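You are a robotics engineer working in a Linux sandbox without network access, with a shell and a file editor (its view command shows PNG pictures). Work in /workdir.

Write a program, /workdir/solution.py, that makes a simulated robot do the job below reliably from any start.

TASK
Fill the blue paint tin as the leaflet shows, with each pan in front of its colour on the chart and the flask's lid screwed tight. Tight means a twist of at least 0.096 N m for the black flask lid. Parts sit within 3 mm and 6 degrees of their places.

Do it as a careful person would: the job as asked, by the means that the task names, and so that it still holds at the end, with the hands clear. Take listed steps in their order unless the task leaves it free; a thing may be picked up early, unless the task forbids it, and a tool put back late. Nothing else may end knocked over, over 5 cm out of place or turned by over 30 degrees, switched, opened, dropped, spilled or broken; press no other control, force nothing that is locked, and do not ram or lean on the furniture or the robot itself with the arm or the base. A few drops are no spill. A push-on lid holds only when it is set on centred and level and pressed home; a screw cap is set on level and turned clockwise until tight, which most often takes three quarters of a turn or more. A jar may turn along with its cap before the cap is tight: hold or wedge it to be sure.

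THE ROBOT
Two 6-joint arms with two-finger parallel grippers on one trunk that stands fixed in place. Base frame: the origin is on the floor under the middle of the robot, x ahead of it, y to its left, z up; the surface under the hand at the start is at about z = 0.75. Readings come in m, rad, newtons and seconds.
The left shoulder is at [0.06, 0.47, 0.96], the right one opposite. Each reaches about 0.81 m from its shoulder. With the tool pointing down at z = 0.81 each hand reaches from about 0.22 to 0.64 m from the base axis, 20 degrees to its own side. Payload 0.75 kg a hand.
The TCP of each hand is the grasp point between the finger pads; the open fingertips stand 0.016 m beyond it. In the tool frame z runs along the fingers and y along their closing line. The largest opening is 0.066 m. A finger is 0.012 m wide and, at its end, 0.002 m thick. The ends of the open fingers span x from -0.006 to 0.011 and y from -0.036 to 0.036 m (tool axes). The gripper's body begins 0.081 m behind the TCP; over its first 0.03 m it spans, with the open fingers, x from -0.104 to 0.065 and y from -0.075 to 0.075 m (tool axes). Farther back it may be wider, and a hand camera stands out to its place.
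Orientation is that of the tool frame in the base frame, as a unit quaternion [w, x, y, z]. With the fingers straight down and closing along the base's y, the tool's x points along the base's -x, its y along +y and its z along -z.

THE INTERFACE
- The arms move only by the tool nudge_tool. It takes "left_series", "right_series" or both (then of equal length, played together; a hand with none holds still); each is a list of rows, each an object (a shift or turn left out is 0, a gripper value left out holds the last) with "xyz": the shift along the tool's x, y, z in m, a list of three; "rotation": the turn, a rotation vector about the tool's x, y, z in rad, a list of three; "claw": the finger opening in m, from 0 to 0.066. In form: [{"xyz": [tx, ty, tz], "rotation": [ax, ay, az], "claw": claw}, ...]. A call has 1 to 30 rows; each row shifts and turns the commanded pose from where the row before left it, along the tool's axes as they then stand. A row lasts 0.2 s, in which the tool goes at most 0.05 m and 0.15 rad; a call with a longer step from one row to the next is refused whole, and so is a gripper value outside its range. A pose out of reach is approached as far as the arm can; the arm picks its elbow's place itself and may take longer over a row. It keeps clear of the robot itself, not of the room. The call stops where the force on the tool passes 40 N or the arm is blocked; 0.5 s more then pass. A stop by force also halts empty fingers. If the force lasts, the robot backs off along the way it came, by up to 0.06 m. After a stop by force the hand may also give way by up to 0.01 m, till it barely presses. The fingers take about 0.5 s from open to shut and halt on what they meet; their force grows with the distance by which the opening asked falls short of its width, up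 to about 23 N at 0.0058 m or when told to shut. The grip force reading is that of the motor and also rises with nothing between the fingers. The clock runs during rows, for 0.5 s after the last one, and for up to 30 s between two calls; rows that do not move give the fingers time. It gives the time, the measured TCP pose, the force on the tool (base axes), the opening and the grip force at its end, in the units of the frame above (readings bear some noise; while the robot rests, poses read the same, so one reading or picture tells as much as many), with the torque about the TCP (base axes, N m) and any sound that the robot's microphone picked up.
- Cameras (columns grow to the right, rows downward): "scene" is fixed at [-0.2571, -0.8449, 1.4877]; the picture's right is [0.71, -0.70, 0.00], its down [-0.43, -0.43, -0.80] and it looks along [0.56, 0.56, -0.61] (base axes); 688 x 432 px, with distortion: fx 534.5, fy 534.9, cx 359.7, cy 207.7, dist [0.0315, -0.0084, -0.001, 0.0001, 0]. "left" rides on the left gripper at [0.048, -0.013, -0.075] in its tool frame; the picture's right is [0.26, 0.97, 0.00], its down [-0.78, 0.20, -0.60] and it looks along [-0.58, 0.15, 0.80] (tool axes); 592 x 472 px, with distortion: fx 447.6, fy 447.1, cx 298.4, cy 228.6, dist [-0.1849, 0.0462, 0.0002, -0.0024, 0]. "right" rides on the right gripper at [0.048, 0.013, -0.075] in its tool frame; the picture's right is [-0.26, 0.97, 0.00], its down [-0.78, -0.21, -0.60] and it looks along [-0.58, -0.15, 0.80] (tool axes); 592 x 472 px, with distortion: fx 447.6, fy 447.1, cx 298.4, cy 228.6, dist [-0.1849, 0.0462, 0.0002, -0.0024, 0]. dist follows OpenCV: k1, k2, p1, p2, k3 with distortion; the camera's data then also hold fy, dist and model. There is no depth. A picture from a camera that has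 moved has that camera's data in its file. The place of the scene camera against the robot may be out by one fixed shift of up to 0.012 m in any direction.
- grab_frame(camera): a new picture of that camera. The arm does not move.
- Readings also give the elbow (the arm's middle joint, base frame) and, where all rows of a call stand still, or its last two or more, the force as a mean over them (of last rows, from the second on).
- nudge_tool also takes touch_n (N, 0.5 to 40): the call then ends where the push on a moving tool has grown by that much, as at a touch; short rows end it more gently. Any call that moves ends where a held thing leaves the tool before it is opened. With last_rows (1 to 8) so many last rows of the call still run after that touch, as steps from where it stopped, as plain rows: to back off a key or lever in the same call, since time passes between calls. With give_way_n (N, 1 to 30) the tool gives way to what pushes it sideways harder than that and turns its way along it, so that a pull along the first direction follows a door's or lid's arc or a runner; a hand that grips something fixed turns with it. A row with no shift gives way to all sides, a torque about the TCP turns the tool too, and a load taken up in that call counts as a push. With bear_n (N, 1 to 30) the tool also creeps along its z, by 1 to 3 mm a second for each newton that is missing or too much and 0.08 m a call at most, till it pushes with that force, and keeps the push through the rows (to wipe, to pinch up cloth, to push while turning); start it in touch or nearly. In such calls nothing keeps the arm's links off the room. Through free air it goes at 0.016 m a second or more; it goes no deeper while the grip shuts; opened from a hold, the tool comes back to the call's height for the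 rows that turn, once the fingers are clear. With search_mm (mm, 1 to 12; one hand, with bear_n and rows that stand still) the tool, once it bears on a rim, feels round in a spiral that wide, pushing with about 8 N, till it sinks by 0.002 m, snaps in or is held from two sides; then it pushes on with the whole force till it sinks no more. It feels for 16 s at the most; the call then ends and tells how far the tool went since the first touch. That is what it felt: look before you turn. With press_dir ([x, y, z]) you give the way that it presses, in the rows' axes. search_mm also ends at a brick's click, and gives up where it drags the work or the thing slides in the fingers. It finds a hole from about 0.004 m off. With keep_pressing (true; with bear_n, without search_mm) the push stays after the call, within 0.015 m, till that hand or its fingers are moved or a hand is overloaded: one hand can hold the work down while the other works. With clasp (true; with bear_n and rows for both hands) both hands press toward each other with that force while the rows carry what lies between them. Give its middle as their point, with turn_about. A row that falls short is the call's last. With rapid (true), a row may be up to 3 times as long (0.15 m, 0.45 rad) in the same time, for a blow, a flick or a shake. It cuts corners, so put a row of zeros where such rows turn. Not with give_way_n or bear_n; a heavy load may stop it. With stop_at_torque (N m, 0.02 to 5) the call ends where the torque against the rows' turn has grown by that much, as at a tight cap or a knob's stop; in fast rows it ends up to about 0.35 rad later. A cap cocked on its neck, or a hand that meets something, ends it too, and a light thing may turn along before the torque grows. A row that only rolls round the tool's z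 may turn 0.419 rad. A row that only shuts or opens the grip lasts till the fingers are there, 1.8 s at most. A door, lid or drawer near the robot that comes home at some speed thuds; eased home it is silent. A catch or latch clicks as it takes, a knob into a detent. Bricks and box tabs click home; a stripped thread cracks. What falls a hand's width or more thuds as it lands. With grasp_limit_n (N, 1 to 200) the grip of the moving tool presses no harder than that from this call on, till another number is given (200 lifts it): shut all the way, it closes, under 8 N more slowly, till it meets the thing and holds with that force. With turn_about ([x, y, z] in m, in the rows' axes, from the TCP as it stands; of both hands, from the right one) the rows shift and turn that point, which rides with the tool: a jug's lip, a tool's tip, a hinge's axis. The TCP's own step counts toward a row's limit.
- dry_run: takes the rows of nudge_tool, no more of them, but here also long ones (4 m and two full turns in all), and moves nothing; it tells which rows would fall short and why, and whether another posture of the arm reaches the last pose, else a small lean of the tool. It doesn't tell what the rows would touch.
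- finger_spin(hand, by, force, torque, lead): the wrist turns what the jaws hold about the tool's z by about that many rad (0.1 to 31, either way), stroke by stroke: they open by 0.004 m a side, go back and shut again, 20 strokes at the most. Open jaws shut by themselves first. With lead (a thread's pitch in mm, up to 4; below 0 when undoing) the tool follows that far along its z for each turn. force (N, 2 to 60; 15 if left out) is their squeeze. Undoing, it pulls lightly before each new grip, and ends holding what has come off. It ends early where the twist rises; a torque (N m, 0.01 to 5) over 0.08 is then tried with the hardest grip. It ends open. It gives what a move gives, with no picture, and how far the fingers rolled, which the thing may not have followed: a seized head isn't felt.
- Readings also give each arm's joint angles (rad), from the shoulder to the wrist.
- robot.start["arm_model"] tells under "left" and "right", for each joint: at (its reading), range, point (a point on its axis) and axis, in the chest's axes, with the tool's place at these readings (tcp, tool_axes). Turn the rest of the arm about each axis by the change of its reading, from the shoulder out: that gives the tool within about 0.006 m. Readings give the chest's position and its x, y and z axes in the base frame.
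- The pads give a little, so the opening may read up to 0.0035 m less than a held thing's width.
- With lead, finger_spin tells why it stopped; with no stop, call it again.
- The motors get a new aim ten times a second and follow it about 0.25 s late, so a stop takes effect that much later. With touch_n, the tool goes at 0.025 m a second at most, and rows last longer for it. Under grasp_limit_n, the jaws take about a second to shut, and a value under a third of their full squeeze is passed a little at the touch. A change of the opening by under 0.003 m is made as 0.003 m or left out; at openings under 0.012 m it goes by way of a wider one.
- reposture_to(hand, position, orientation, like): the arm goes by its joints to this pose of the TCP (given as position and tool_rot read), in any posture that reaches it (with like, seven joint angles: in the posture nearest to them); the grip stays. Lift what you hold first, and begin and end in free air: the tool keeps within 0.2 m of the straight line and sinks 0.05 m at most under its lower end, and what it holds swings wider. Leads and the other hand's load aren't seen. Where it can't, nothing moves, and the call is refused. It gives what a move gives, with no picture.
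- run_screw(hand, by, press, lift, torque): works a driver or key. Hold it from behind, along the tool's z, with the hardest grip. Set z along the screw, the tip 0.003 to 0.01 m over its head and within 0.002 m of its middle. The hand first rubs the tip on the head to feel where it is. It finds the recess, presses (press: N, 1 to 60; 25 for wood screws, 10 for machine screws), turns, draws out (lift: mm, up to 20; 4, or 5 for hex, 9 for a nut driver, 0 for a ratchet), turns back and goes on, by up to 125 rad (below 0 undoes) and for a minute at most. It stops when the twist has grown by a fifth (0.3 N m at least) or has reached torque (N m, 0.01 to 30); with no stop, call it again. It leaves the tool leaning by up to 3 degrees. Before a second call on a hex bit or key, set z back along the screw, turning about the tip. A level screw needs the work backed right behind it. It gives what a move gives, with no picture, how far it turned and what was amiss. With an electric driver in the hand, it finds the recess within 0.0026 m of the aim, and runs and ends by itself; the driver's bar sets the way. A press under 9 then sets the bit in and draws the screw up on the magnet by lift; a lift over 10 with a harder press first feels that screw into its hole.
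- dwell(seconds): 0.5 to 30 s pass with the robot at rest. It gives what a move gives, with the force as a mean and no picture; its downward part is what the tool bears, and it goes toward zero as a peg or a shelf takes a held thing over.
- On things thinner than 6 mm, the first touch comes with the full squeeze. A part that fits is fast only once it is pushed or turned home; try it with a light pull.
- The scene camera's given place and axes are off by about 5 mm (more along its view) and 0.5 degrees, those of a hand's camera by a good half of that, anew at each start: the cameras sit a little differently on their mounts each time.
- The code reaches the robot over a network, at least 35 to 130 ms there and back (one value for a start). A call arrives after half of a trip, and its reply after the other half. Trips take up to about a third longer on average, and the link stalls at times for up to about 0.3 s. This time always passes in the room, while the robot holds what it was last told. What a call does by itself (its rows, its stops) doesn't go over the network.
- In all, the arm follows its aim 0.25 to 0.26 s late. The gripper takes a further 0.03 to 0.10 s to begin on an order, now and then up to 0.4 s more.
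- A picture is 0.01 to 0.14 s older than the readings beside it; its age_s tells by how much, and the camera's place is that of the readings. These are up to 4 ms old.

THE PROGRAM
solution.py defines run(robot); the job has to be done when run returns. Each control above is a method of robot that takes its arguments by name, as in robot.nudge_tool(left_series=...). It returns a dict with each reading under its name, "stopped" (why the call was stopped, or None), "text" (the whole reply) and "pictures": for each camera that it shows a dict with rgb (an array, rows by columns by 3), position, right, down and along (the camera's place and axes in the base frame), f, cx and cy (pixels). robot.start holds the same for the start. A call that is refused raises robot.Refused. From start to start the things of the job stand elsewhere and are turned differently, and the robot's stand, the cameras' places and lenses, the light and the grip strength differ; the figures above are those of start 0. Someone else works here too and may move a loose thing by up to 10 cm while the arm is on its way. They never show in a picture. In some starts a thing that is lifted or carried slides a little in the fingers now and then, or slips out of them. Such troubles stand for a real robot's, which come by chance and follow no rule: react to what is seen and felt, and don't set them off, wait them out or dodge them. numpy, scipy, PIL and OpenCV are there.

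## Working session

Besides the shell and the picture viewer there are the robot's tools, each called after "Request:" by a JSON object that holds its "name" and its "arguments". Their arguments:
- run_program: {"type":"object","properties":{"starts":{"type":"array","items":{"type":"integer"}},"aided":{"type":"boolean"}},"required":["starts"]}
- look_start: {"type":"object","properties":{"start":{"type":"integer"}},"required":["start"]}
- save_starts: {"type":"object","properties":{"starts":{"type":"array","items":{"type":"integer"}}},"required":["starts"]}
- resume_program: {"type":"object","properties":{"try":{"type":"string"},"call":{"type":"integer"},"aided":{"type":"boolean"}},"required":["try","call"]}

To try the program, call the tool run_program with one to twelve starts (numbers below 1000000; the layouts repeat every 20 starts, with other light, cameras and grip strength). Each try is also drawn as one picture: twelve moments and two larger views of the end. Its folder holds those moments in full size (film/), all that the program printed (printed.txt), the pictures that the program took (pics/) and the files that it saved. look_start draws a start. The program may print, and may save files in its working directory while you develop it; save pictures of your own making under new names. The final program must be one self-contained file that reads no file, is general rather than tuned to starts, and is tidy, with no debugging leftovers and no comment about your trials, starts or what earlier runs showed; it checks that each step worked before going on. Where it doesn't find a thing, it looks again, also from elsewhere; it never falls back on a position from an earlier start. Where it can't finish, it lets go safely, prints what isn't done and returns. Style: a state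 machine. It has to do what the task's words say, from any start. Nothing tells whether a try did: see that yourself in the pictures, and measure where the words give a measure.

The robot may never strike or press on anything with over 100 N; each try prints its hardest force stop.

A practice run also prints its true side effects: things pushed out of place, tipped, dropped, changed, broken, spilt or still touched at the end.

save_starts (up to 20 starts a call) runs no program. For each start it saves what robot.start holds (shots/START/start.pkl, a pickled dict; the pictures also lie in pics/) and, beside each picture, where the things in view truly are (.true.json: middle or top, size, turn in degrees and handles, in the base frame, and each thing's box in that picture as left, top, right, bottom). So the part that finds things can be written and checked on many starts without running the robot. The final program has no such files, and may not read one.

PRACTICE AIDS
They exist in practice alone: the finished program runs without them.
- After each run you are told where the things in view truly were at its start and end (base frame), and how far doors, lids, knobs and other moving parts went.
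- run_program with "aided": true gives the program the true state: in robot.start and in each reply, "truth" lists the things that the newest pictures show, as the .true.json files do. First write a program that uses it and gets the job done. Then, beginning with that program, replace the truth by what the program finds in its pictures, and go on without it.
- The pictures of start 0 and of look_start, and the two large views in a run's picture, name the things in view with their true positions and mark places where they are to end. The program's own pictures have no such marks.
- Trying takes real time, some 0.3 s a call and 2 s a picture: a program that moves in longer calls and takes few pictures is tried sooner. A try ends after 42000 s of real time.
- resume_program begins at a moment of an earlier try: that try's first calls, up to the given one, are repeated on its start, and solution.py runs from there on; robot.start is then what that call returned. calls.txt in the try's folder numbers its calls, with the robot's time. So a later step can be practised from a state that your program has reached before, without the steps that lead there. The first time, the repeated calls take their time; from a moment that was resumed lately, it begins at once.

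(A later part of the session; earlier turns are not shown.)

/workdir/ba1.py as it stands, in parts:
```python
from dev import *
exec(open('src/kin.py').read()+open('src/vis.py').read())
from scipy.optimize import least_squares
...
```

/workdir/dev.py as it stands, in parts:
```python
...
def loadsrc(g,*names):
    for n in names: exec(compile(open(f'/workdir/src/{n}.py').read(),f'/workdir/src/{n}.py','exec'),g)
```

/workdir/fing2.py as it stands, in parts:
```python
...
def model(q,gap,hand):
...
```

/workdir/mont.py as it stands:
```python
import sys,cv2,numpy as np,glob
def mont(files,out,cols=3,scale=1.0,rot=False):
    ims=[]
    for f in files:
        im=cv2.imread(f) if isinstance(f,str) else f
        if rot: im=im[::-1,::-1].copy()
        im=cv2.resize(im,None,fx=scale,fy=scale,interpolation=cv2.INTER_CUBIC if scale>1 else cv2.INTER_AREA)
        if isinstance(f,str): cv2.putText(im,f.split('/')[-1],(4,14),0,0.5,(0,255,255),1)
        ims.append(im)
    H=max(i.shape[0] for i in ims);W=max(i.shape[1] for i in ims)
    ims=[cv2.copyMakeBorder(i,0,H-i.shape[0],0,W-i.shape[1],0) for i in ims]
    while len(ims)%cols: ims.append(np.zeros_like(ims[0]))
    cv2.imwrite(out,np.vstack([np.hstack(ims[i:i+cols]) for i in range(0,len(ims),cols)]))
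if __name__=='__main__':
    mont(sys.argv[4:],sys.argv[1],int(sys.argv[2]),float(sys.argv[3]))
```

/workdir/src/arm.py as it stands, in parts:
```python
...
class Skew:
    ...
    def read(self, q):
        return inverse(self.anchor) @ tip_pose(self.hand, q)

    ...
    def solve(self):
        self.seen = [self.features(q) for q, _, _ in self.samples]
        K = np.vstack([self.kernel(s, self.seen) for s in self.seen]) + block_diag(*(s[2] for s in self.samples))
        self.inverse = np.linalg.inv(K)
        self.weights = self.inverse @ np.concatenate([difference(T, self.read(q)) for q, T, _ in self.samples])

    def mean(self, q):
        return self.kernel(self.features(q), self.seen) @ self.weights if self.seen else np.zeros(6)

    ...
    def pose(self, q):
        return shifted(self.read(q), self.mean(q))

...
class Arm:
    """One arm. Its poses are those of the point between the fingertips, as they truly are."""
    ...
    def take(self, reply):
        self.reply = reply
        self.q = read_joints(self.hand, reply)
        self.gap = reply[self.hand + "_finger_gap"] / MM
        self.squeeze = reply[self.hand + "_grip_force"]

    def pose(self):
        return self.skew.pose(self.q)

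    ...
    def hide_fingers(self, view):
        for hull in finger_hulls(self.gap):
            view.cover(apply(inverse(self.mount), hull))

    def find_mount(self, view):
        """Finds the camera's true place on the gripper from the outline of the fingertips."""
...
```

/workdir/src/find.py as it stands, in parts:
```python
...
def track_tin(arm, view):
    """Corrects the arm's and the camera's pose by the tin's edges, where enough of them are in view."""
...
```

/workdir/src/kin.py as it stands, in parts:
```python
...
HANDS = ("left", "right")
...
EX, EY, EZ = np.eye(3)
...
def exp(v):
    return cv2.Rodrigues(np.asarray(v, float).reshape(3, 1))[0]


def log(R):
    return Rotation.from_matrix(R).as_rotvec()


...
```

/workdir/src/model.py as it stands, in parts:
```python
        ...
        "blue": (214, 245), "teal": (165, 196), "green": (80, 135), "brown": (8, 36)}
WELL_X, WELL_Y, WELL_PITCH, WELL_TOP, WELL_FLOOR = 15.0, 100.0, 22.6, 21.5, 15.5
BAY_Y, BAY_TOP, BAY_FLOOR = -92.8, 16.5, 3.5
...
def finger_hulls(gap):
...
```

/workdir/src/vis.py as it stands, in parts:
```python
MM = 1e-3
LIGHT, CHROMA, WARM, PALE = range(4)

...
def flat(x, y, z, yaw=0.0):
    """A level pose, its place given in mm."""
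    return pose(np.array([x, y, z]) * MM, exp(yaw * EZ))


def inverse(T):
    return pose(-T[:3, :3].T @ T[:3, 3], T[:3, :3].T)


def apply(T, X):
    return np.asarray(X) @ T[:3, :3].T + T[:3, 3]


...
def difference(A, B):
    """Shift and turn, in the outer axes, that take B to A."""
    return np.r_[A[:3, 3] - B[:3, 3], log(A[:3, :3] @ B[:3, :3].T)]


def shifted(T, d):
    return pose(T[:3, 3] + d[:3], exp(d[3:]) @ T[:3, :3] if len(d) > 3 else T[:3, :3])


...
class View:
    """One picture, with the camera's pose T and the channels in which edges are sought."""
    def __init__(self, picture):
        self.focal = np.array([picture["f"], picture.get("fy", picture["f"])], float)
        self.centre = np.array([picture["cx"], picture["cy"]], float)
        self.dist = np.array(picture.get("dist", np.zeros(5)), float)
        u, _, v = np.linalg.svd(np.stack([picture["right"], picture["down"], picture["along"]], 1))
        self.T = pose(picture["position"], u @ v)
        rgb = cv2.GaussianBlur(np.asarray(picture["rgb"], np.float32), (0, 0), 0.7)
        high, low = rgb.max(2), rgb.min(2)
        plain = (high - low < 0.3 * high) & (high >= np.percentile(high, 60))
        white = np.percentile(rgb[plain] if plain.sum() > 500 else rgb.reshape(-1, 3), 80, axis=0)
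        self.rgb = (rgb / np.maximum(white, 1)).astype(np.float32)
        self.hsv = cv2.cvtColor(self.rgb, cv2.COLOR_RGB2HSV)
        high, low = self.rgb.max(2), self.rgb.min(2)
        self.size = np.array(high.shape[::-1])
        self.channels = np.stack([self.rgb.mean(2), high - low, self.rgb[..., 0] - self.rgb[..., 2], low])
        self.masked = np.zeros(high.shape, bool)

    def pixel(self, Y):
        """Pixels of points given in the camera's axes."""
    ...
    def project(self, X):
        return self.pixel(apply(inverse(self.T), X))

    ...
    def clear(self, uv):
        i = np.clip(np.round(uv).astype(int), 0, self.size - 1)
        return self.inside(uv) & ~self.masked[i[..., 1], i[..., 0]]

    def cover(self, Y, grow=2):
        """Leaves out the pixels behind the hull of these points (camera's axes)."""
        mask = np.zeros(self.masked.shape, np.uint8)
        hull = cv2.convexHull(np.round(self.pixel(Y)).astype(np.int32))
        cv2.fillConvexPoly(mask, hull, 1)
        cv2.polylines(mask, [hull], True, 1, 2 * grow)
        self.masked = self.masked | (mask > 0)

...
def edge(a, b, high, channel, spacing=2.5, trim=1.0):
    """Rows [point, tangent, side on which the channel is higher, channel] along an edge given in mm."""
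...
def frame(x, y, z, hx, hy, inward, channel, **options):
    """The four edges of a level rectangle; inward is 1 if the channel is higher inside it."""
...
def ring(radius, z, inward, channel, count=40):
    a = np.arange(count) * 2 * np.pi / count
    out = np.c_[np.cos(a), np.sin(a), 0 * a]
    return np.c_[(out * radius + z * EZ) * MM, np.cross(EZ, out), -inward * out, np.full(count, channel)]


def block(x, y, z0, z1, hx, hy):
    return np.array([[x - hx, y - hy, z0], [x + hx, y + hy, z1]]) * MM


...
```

View /workdir/v/a.png

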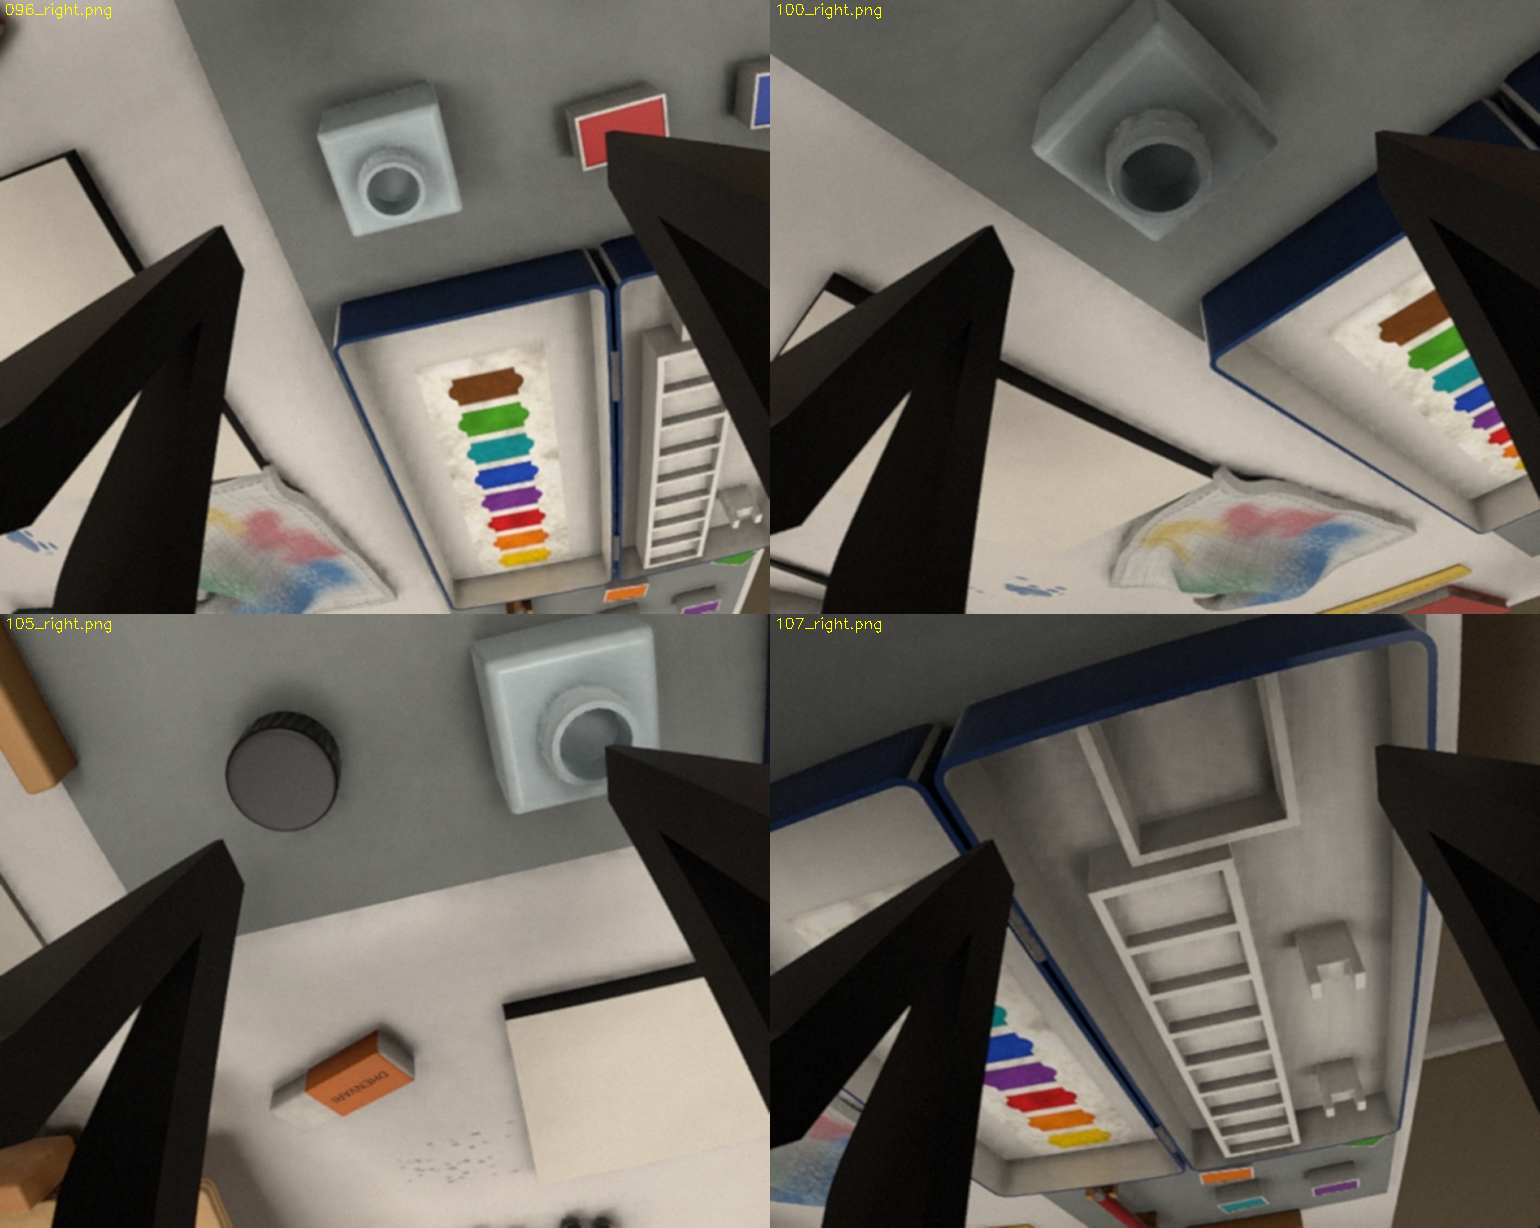

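View /workdir/v/b.png

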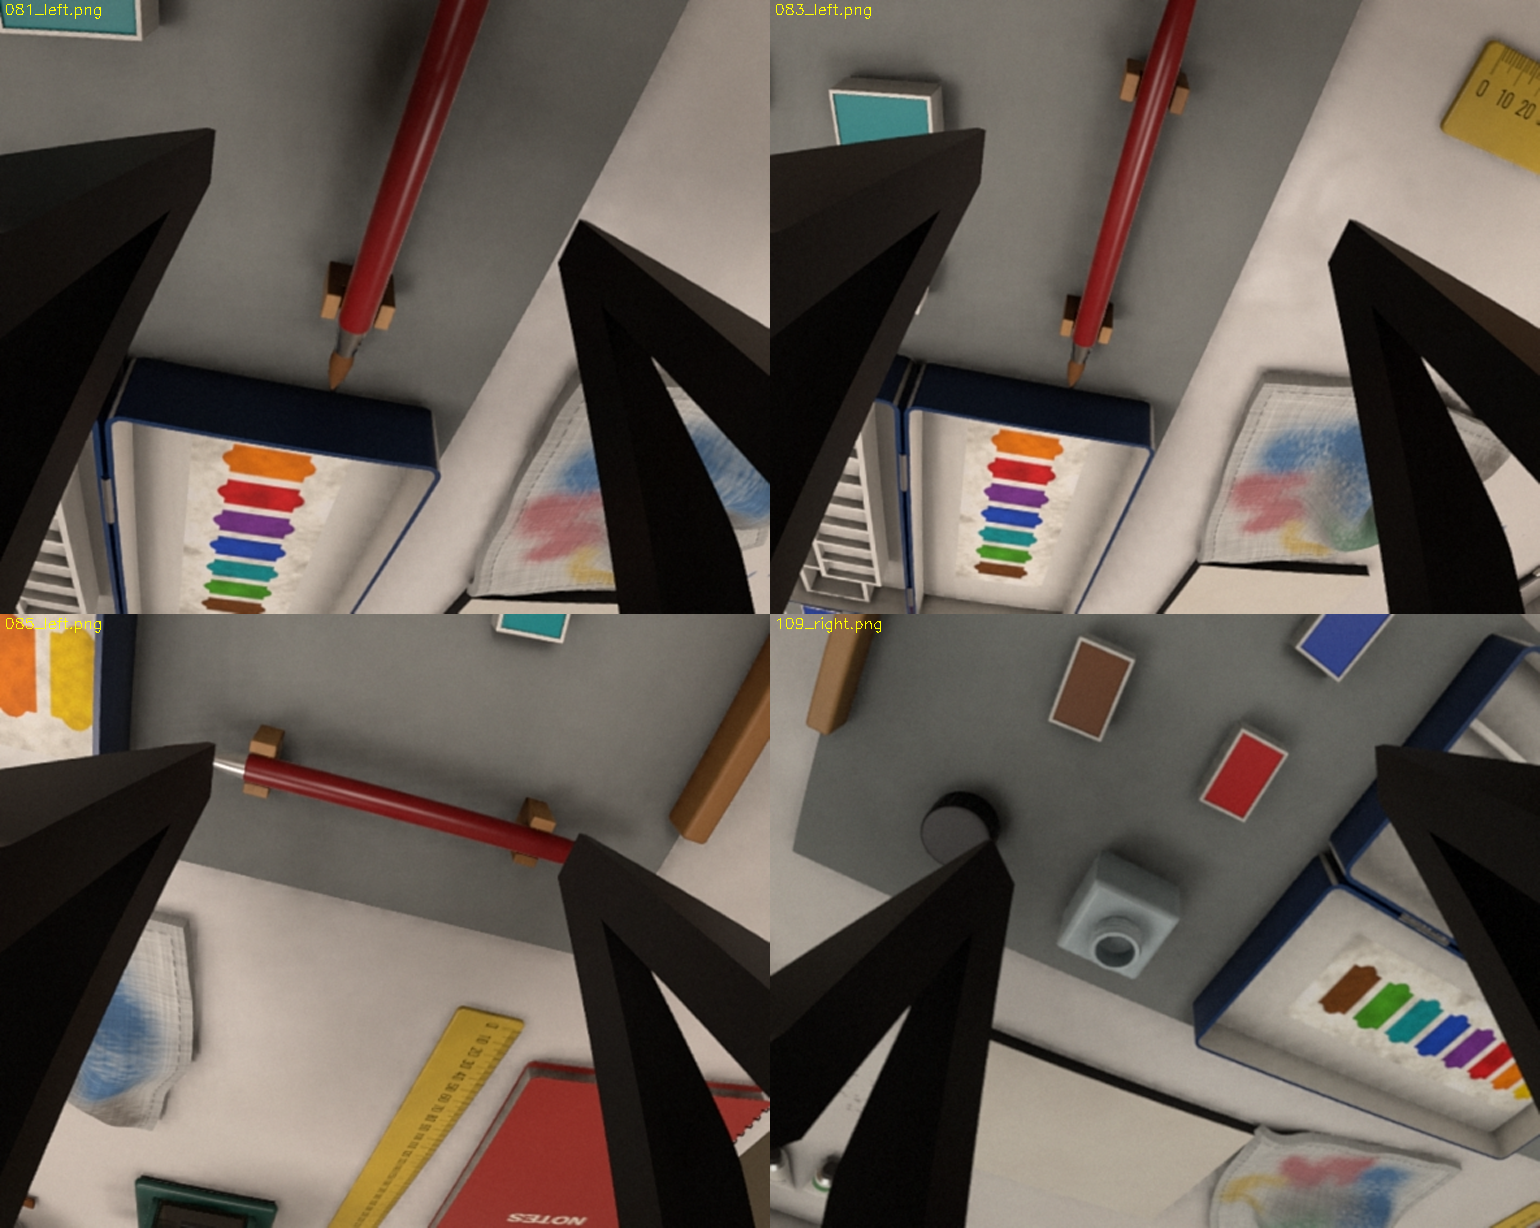

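```bash
cd /workdir && cat > cal1.py <<'E'
from dev import *
loadsrc(globals(),'kin','vis','model','arm','find')
LOG=pickle.load(open('runs/009_start2/log.pkl','rb'))
st=pickle.load(open('shots/2/start.pkl','rb'))
class R: start=st
arms={h:Arm(R,h) for h in HANDS}
for a in arms.values(): print(a.find_mount(View(st['pictures'][a.hand])))
import glob
names={h:sorted(glob.glob(f'runs/009_start2/pics/*_{h}.png'))[1:] for h in HANDS}
out={}
for rep in range(2):
  cnt={h:0 for h in HANDS}
  for e in LOG:
    if 'pic' not in e: continue
    a=arms[e['h']];a.take(e['r']);v=View(e['pic']);v.T=a.pose()@a.mount;a.hide_fingers(v)
    nm=names[a.hand][cnt[a.hand]];cnt[a.hand]+=1
    T0=v.T
    f=track_tin(a,v) 
    if rep: print(nm,None if f is None else (round(f.share,2),f.count),difference(v.T,T0)*1000)
    out[nm.split('/')[-1][:-4]]=dict(pic=e['pic'],T=v.T,mount=a.mount,gap=a.gap)
pickle.dump(out,open('views9.pkl','wb'))
E
python3 cal1.py
```

```text
True
True
runs/009_start2/pics/067_left.png (1.0, 662) [-0.001  -0.0054  0.0101  0.048   0.0822 -0.0043]
runs/009_start2/pics/069_left.png (1.0, 607) [-0.004  -0.0074  0.0034 -0.0448  0.0513  0.1267]
runs/009_start2/pics/072_left.png (0.99, 564) [ 0.0024 -0.0056 -0.0011  0.0236 -0.0485 -0.0449]
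runs/009_start2/pics/074_left.png (1.0, 458) [-0.0038  0.0052 -0.005   0.069  -0.0458 -0.0722]
runs/009_start2/pics/076_left.png (1.0, 345) [ 0.0002 -0.0051 -0.0088 -0.0701 -0.017   0.0207]
runs/009_start2/pics/078_left.png (1.0, 220) [ 0.0021  0.0101  0.0037  0.0123 -0.0622 -0.0203]
runs/009_start2/pics/081_left.png (0.92, 239) [-0.0136 -0.0159 -0.0438 -0.1369 -0.1326  0.0244]
runs/009_start2/pics/083_left.png (0.85, 369) [ 0.0121  0.0325 -0.0769 -0.3704  0.0603 -0.0418]
runs/009_start2/pics/085_left.png None [0. 0. 0. 0. 0. 0.]
runs/009_start2/pics/088_left.png (0.94, 382) [-0.0279  0.0191  0.0399  0.1455 -0.1583 -0.0084]
runs/009_start2/pics/090_left.png (0.83, 617) [ 0.0082  0.0096 -0.0151 -0.074  -0.0093 -0.0321]
runs/009_start2/pics/092_left.png (0.98, 277) [ 0.0079 -0.0314  0.0423  0.149   0.1088  0.0824]
runs/009_start2/pics/096_right.png (0.92, 554) [-0.0574 -0.0265  0.0094  0.0431 -0.1531 -0.1366]
runs/009_start2/pics/098_right.png (0.91, 408) [ 0.0342  0.0194 -0.0543  0.1805  0.0248  0.1625]
runs/009_start2/pics/100_right.png (0.96, 86) [-0.0269  0.0762  0.0207 -0.3627 -0.0495 -0.2985]
runs/009_start2/pics/102_right.png None [0. 0. 0. 0. 0. 0.]
runs/009_start2/pics/105_right.png None [0. 0. 0. 0. 0. 0.]
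runs/009_start2/pics/107_right.png (0.93, 662) [-0.0115 -0.0101 -0.0376  0.2149 -0.0848 -0.0319]
runs/009_start2/pics/109_right.png (0.96, 208) [-0.0624  0.0682  0.0184 -0.3195 -0.2588 -0.117 ]
runs/009_start2/pics/112_right.png (0.97, 360) [ 0.0522 -0.007   0.0649 -0.2629  0.3231  0.1256]
runs/009_start2/pics/114_right.png (0.99, 550) [ 0.0022 -0.0001 -0.0012 -0.0281  0.0872  0.0084]
runs/009_start2/pics/116_right.png (1.0, 515) [ 0.0036  0.0057 -0.0084  0.0753 -0.0128  0.0107]
runs/009_start2/pics/118_right.png (0.99, 487) [-0.0068 -0.0108 -0.006  -0.0359  0.0008  0.0622]
runs/009_start2/pics/120_right.png (1.0, 449) [-0.0019  0.0049 -0.0069  0.0265  0.007   0.0237]
runs/009_start2/pics/123_right.png (1.0, 354) [ 0.0041 -0.0025  0.0046 -0.0712 -0.0476 -0.0374]
runs/009_start2/pics/125_right.png (1.0, 243) [-0.0054  0.0048  0.0229 -0.0527 -0.0186 -0.0627]
```

```bash
cd /workdir && cat >> dev.py <<'E'
def overlay(v,polys,centre,half=70,s=5,gain=1.0):
    """polys: list of (Nx3 points in m, closed); crop about the 3D centre"""
    c=v.project(np.array(centre)[None])[0];x0,y0=int(c[0]-half),int(c[1]-half)
    im=np.clip((v.rgb*gain)**0.8*255,0,255).astype(np.uint8)[...,::-1]
    im=cv2.copyMakeBorder(im,400,400,400,400,0)[y0+400:y0+400+2*half,x0+400:x0+400+2*half]
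    im=cv2.resize(im,None,fx=s,fy=s,interpolation=cv2.INTER_CUBIC)
    cl=[(0,255,255),(0,255,0),(255,0,255),(0,0,255),(255,255,0),(255,128,0)]
    for k,P in enumerate(polys):
        uv=(v.project(P)-[x0,y0]+0.5)*s-0.5
        for p in uv: cv2.circle(im,(int(round(p[0])),int(round(p[1]))),1,cl[k%6],-1)
    return im
E
cat > cal2.py <<'E'
from dev import *
from mont import mont
loadsrc(globals(),'kin','vis','model','arm','find')
V=pickle.load(open('views9.pkl','rb'))
def view(n):
    v=View(V[n]['pic']);v.T=V[n]['T'];return v
F=flat(115,-175,0)
ims=[]
for n,h in (('096_right',75),('098_right',100),('100_right',110),('105_right',100),('109_right',60),('102_right',110)):
    v=view(n)
    P=[apply(F,e[:,:3]) for e in (frame(0,0,0,18,18,1,0),frame(0,0,24,18,18,1,0),ring(10,37,1,0),ring(8,37,1,0),ring(11,24,1,0))]
    ims.append(overlay(v,P,apply(F,[0,0,0.022]),h,520/2/h))
mont(ims,'v/a.png',3)
E
python3 cal2.py
```

```text
(no output)
```

View /workdir/v/a.png

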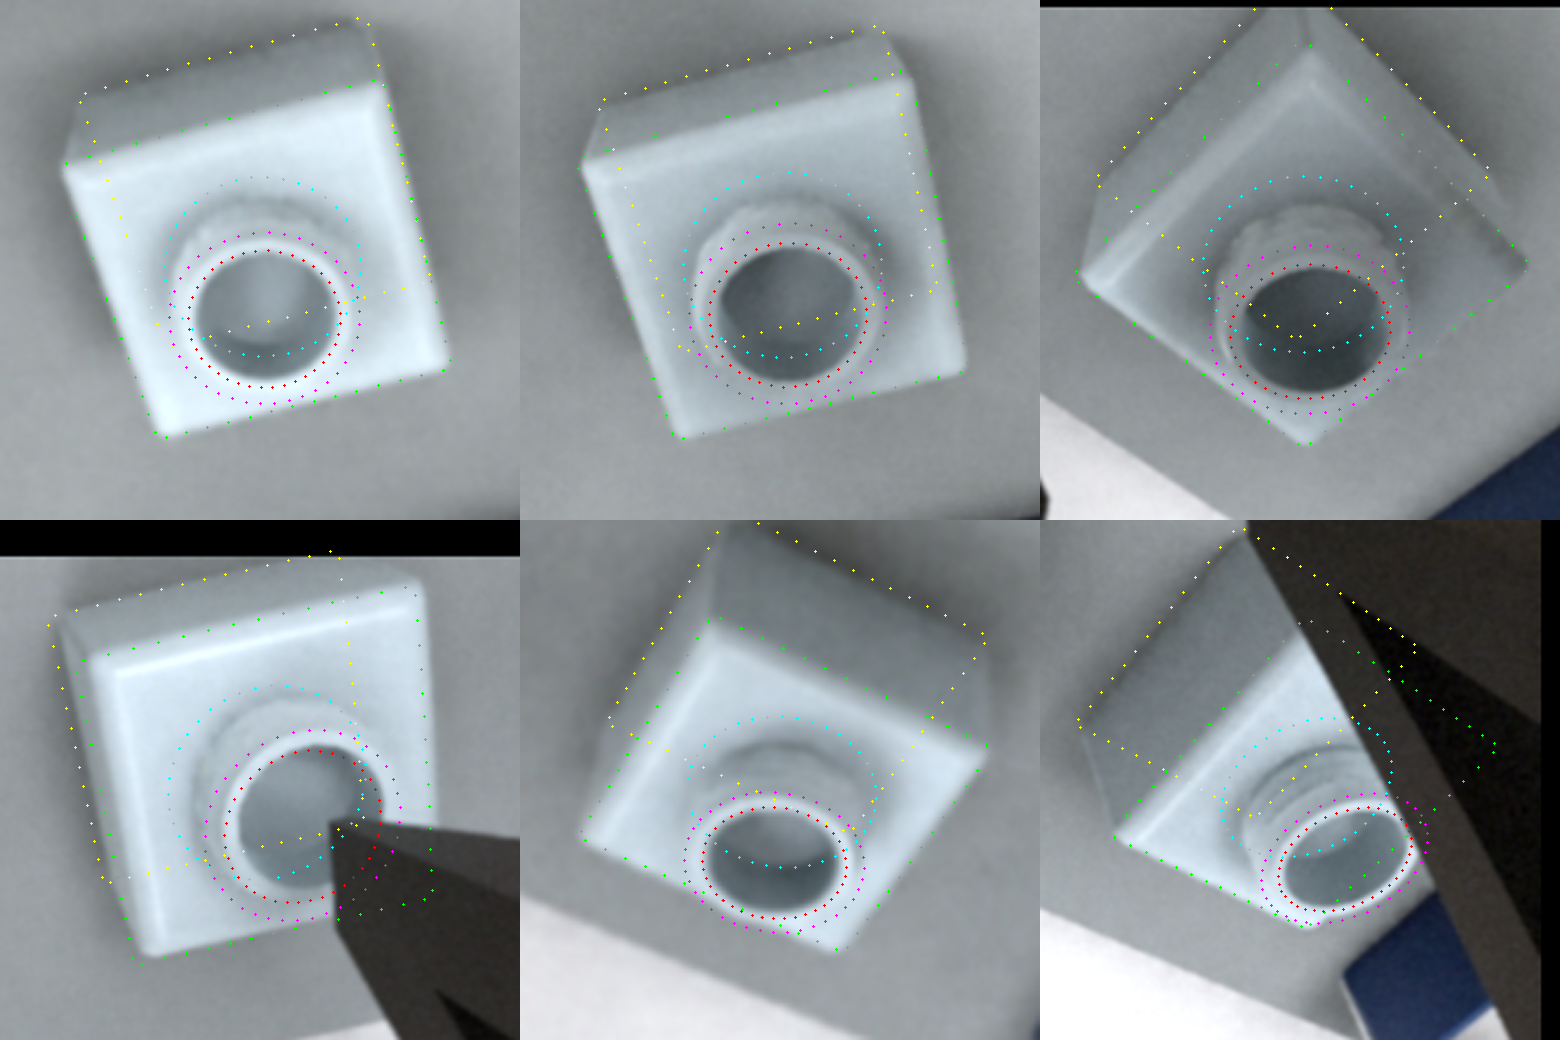

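```bash
cd /workdir && cat > cal3.py <<'E'
from dev import *
from mont import mont
loadsrc(globals(),'kin','vis','model','arm','find')
V=pickle.load(open('views9.pkl','rb'))
def view(n):
    v=View(V[n]['pic']);v.T=V[n]['T'];return v
ims=[]
for n in ('096_right','100_right','109_right'):
    v=view(n)
    r,g,b=v.rgb.transpose(2,0,1)
    a=(b-r)/(b+r+0.05)
    ims+= [np.clip(v.rgb[...,::-1]*255,0,255).astype(np.uint8),cv2.cvtColor(np.clip(100+(b-r)*1000,0,255).astype(np.uint8),8),cv2.cvtColor(np.clip(100+a*1200,0,255).astype(np.uint8),8)]
mont(ims,'v/a.png',3,0.85)
E
python3 cal3.py
```

```text
(no output)
```

View /workdir/v/a.png

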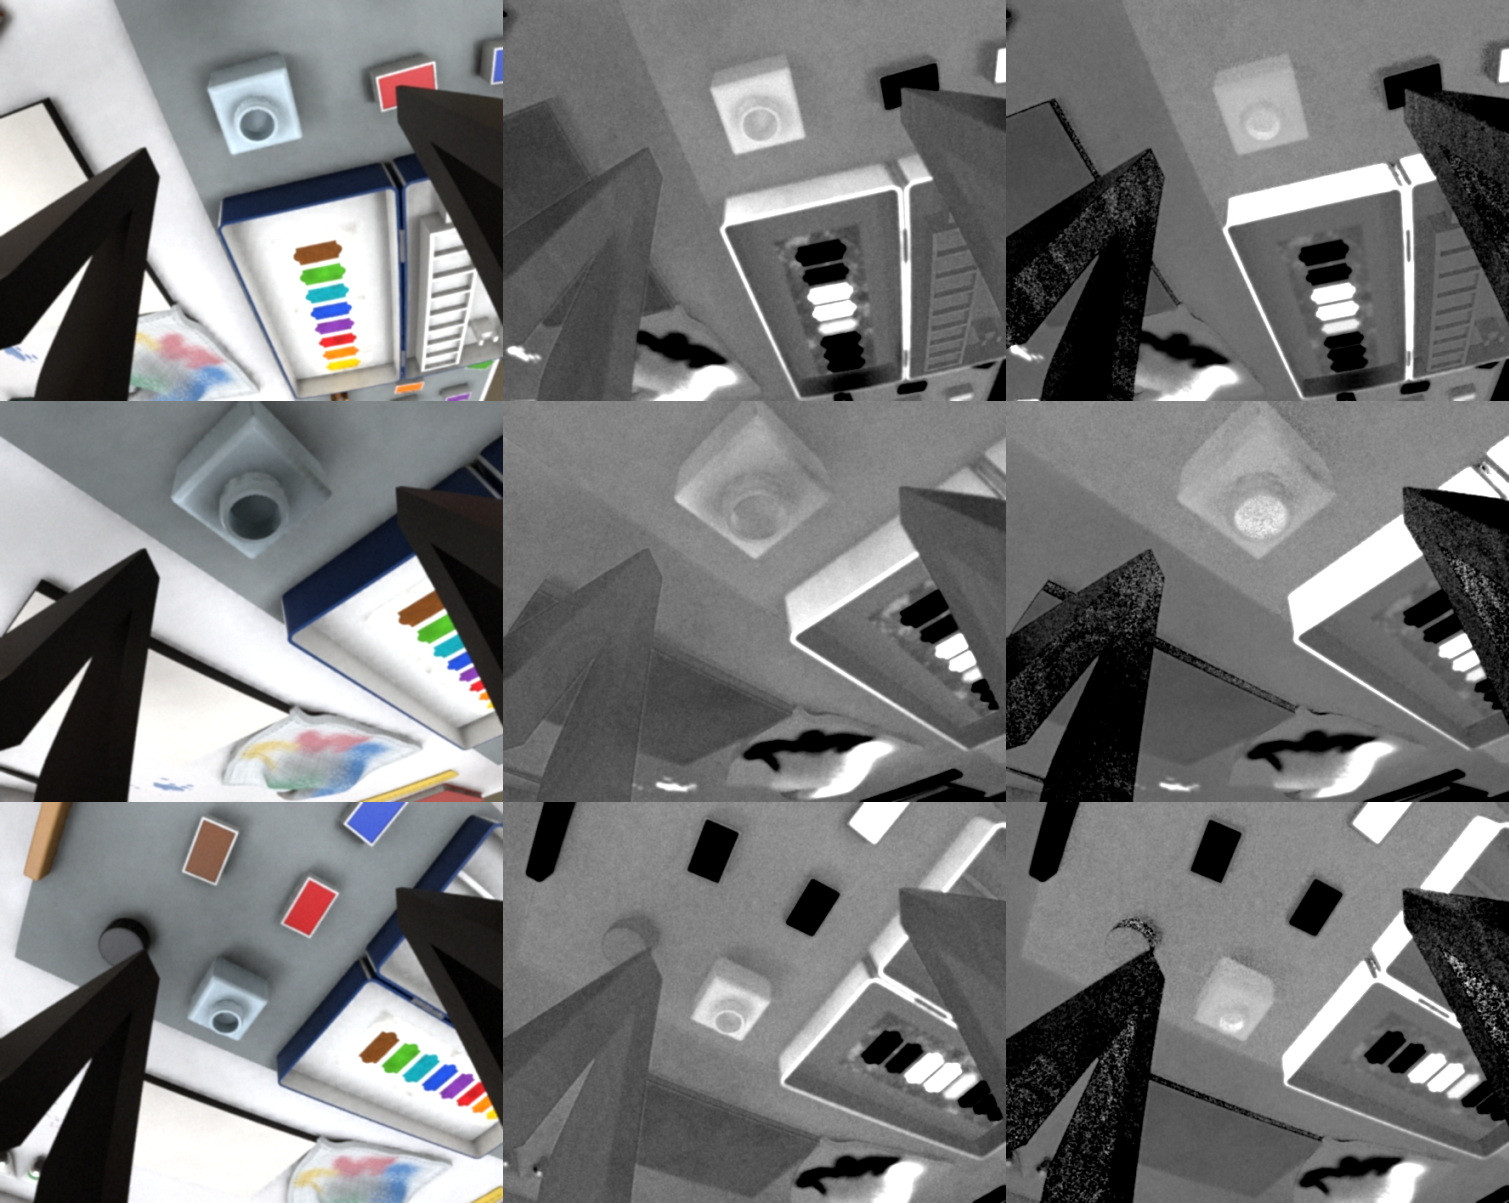

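```bash
cd /workdir && python3 - <<'E'
s=open('src/vis.py').read()
s=s.replace("LIGHT, CHROMA, WARM, PALE = range(4)","LIGHT, CHROMA, WARM, COOL, VIVID = range(5)")
s=s.replace("""        self.channels = np.stack([self.rgb.mean(2), high - low, self.rgb[..., 0] - self.rgb[..., 2], low])
""","""        red, blue = self.rgb[..., 0], self.rgb[..., 2]
        cool = cv2.GaussianBlur(np.clip(4 * (blue - red) / (blue + red + 0.05), -0.2, 0.5), (0, 0), 1.0)
        self.channels = np.stack([self.rgb.mean(2), high - low, red - blue, cool, (high - low) / (high + 0.05)])
""")
s=s.replace('''def block(x, y''','''def box_outline(eye, half, top, channel):
    """The silhouette of an upright square box; the channel is higher inside it."""
    rows = []
    for k in range(4):
        out, along = exp(k * np.pi / 2 * EZ)[:, :2].T
        seen = eye @ out > half * MM
        middle = out * half + EZ * top * (not seen)
        rows.append(edge(middle - along * half, middle + along * half, EZ if seen else -out, channel, 2, 3))
        if seen != (eye @ along > half * MM):
            corner = (out + along) * (half - 0.2)
            rows.append(edge(corner, corner + top * EZ, -out - along, channel, 2, 2))
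    return np.vstack(rows)


def block(x, y''')
open('src/vis.py','w').write(s)
s=open('src/model.py').read()
s=s.replace("PALE","LIGHT").replace("21.5, 15.5","21.5, 16.5")
open('src/model.py','w').write(s)
E
cat >> dev.py <<'E'
def parfit(g,views,fn,p0,sig,reaches=(10,6,4,3,2,2),verbose=True):
    """fn(p,view,eye_world)->(T,edges): fits p"""
    p=np.array(p0,float);p0=p.copy();sig=np.array(sig,float)
    for reach in reaches:
        A=[];b=[];W=[];stat=[]
        for i,v in enumerate(views):
            T,e=fn(p,i,v.T[:3,3]);C=g['inverse'](v.T)@T
            keep=v.clear(v.pixel(g['apply'](C,e[:,:3])))
            if keep.sum()<3: continue
            uv,n=g['outline'](v,C,e[keep]);off,st=g['seek'](v,uv,n,e[keep,9],reach)
            J=[]
            for k in range(len(p)):
                q=p.copy();q[k]+=1e-4*max(sig[k],1e-3);T2,e2=fn(q,i,v.T[:3,3])
                if len(e2)!=len(e): J.append(0*off);continue
                J.append(np.sum((v.project(g['apply'](T2,e2[keep,:3]))-uv)*n,1)/(q[k]-p[k]))
            tr=np.clip((st-0.012)/0.06,0,1);sc=max(0.6,0.3*reach)
            A.append(np.array(J).T);b.append(off);W.append(tr/(1+(off/sc)**2)**2);stat.append((keep.sum(),round(np.mean((abs(off)<1.2)&(tr>0.1)),2),round(np.median(abs(off)),2)))
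        A=np.vstack(A);b=np.concatenate(b);W=np.concatenate(W)
        H=A.T@(A*W[:,None])+np.diag(1/sig**2)
        p+=np.linalg.solve(H,A.T@(W*b)-(p-p0)/sig**2)
    if verbose: print('p',p,'\nsd',np.sqrt(np.diag(np.linalg.inv(H))),'\n',[tuple(float(x) for x in s) for s in stat])
    return p
E
cat > cal2.py <<'E'
from dev import *
from mont import mont
loadsrc(globals(),'kin','vis','model','arm','find')
V=pickle.load(open('views9.pkl','rb'))
def view(n):
    v=View(V[n]['pic']);v.T=V[n]['T']
    for h in finger_hulls(V[n]['gap']): v.cover(apply(inverse(V[n]['mount']),h))
    return v
names=['096_right','098_right','100_right','109_right','105_right','102_right']
vs=[view(n) for n in names]
def fn(p,i,eye):
    x,y,yaw,half,top,r,z=p[:7]
    T=flat(x,y,0,yaw)
    if i>=4: T=shifted(T,p[7+3*(i-4):10+3*(i-4)]*MM)
    return T,np.vstack([box_outline(apply(inverse(T),eye),half,top,COOL),ring(r,z,-1,LIGHT)])
p=parfit(globals(),vs,fn,[115,-175,0,17.9,25,7.3,37]+[0]*6,[2,2,.1,1,3,1,2]+[2]*6)
ims=[]
for i,(v,h) in enumerate(zip(vs,(75,100,110,60,100,110))):
    T,e=fn(p,i,v.T[:3,3]);ims.append(overlay(v,[apply(T,e[:,:3])],apply(T,[0,0,0.022]),h,400/2/h))
def lid(eye,r,top):
    up,low=ring(r,top,-1,LIGHT,48),ring(r,0,-1,LIGHT,48)
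    near=(eye-up[:,:3])[:,:2];near=np.sum(near*up[:,6:8],1)>0
    up[near,6:9]*=-1
    return np.vstack([up,low[near]])
vs=[view(n) for n in ['109_right','105_right','102_right']]
def fn(p,i,eye):
    T=flat(p[0],p[1],0)
    if i: T=shifted(T,p[4+3*(i-1):7+3*(i-1)]*MM)
    return T,lid(apply(inverse(T),eye),p[2],p[3])
p=parfit(globals(),vs,fn,[115,-245,14,14]+[0]*6,[2,2,1,1]+[1.5]*6)
for i,(v,h) in enumerate(zip(vs,(60,80,110))):
    T,e=fn(p,i,v.T[:3,3]);ims.append(overlay(v,[apply(T,e[:,:3])],apply(T,[0,0,0.01]),h,400/2/h))
mont(ims,'v/a.png',3)
ims=[]
for n in ('081_left','083_left','085_left','092_left'):
    v=view(n)
    P=[np.array([[115,y,14+0] for y in range(133,284,10)])*MM,frame(115,163,14,8,3,1,0)[:,:3],frame(115,253,14,8,3,1,0)[:,:3]]
    ims.append(overlay(v,P,np.array([115,195,14])*MM,230,1.7))
mont(ims,'v/b.png',2)
E
python3 cal2.py
```

```text
p [ 114.8781 -174.8556    0.0017   17.7956   24.4988    7.4331   36.4891   -0.6154    0.8255    0.134     0.947     1.5903   -1.1251] 
sd [0.0464 0.0841 0.0034 0.0551 0.2232 0.0306 0.1643 0.1998 0.1411 0.4248 0.2693 0.426  0.4854] 
 [(132.0, 0.95, 0.48), (132.0, 0.89, 0.28), (127.0, 0.73, 0.67), (132.0, 0.74, 0.82), (103.0, 0.89, 0.21), (84.0, 0.86, 0.3)]
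p [ 114.5234 -245.1933   13.6416   14.133    -0.3535    1.3063   -0.5097    0.4291    0.5559   -0.9044] 
sd [0.1816 0.1602 0.0974 0.2748 0.2782 0.3299 0.8308 0.2389 0.1924 0.7097] 
 [(54.0, 0.94, 0.19), (68.0, 0.85, 0.19), (68.0, 0.87, 0.3)]
```

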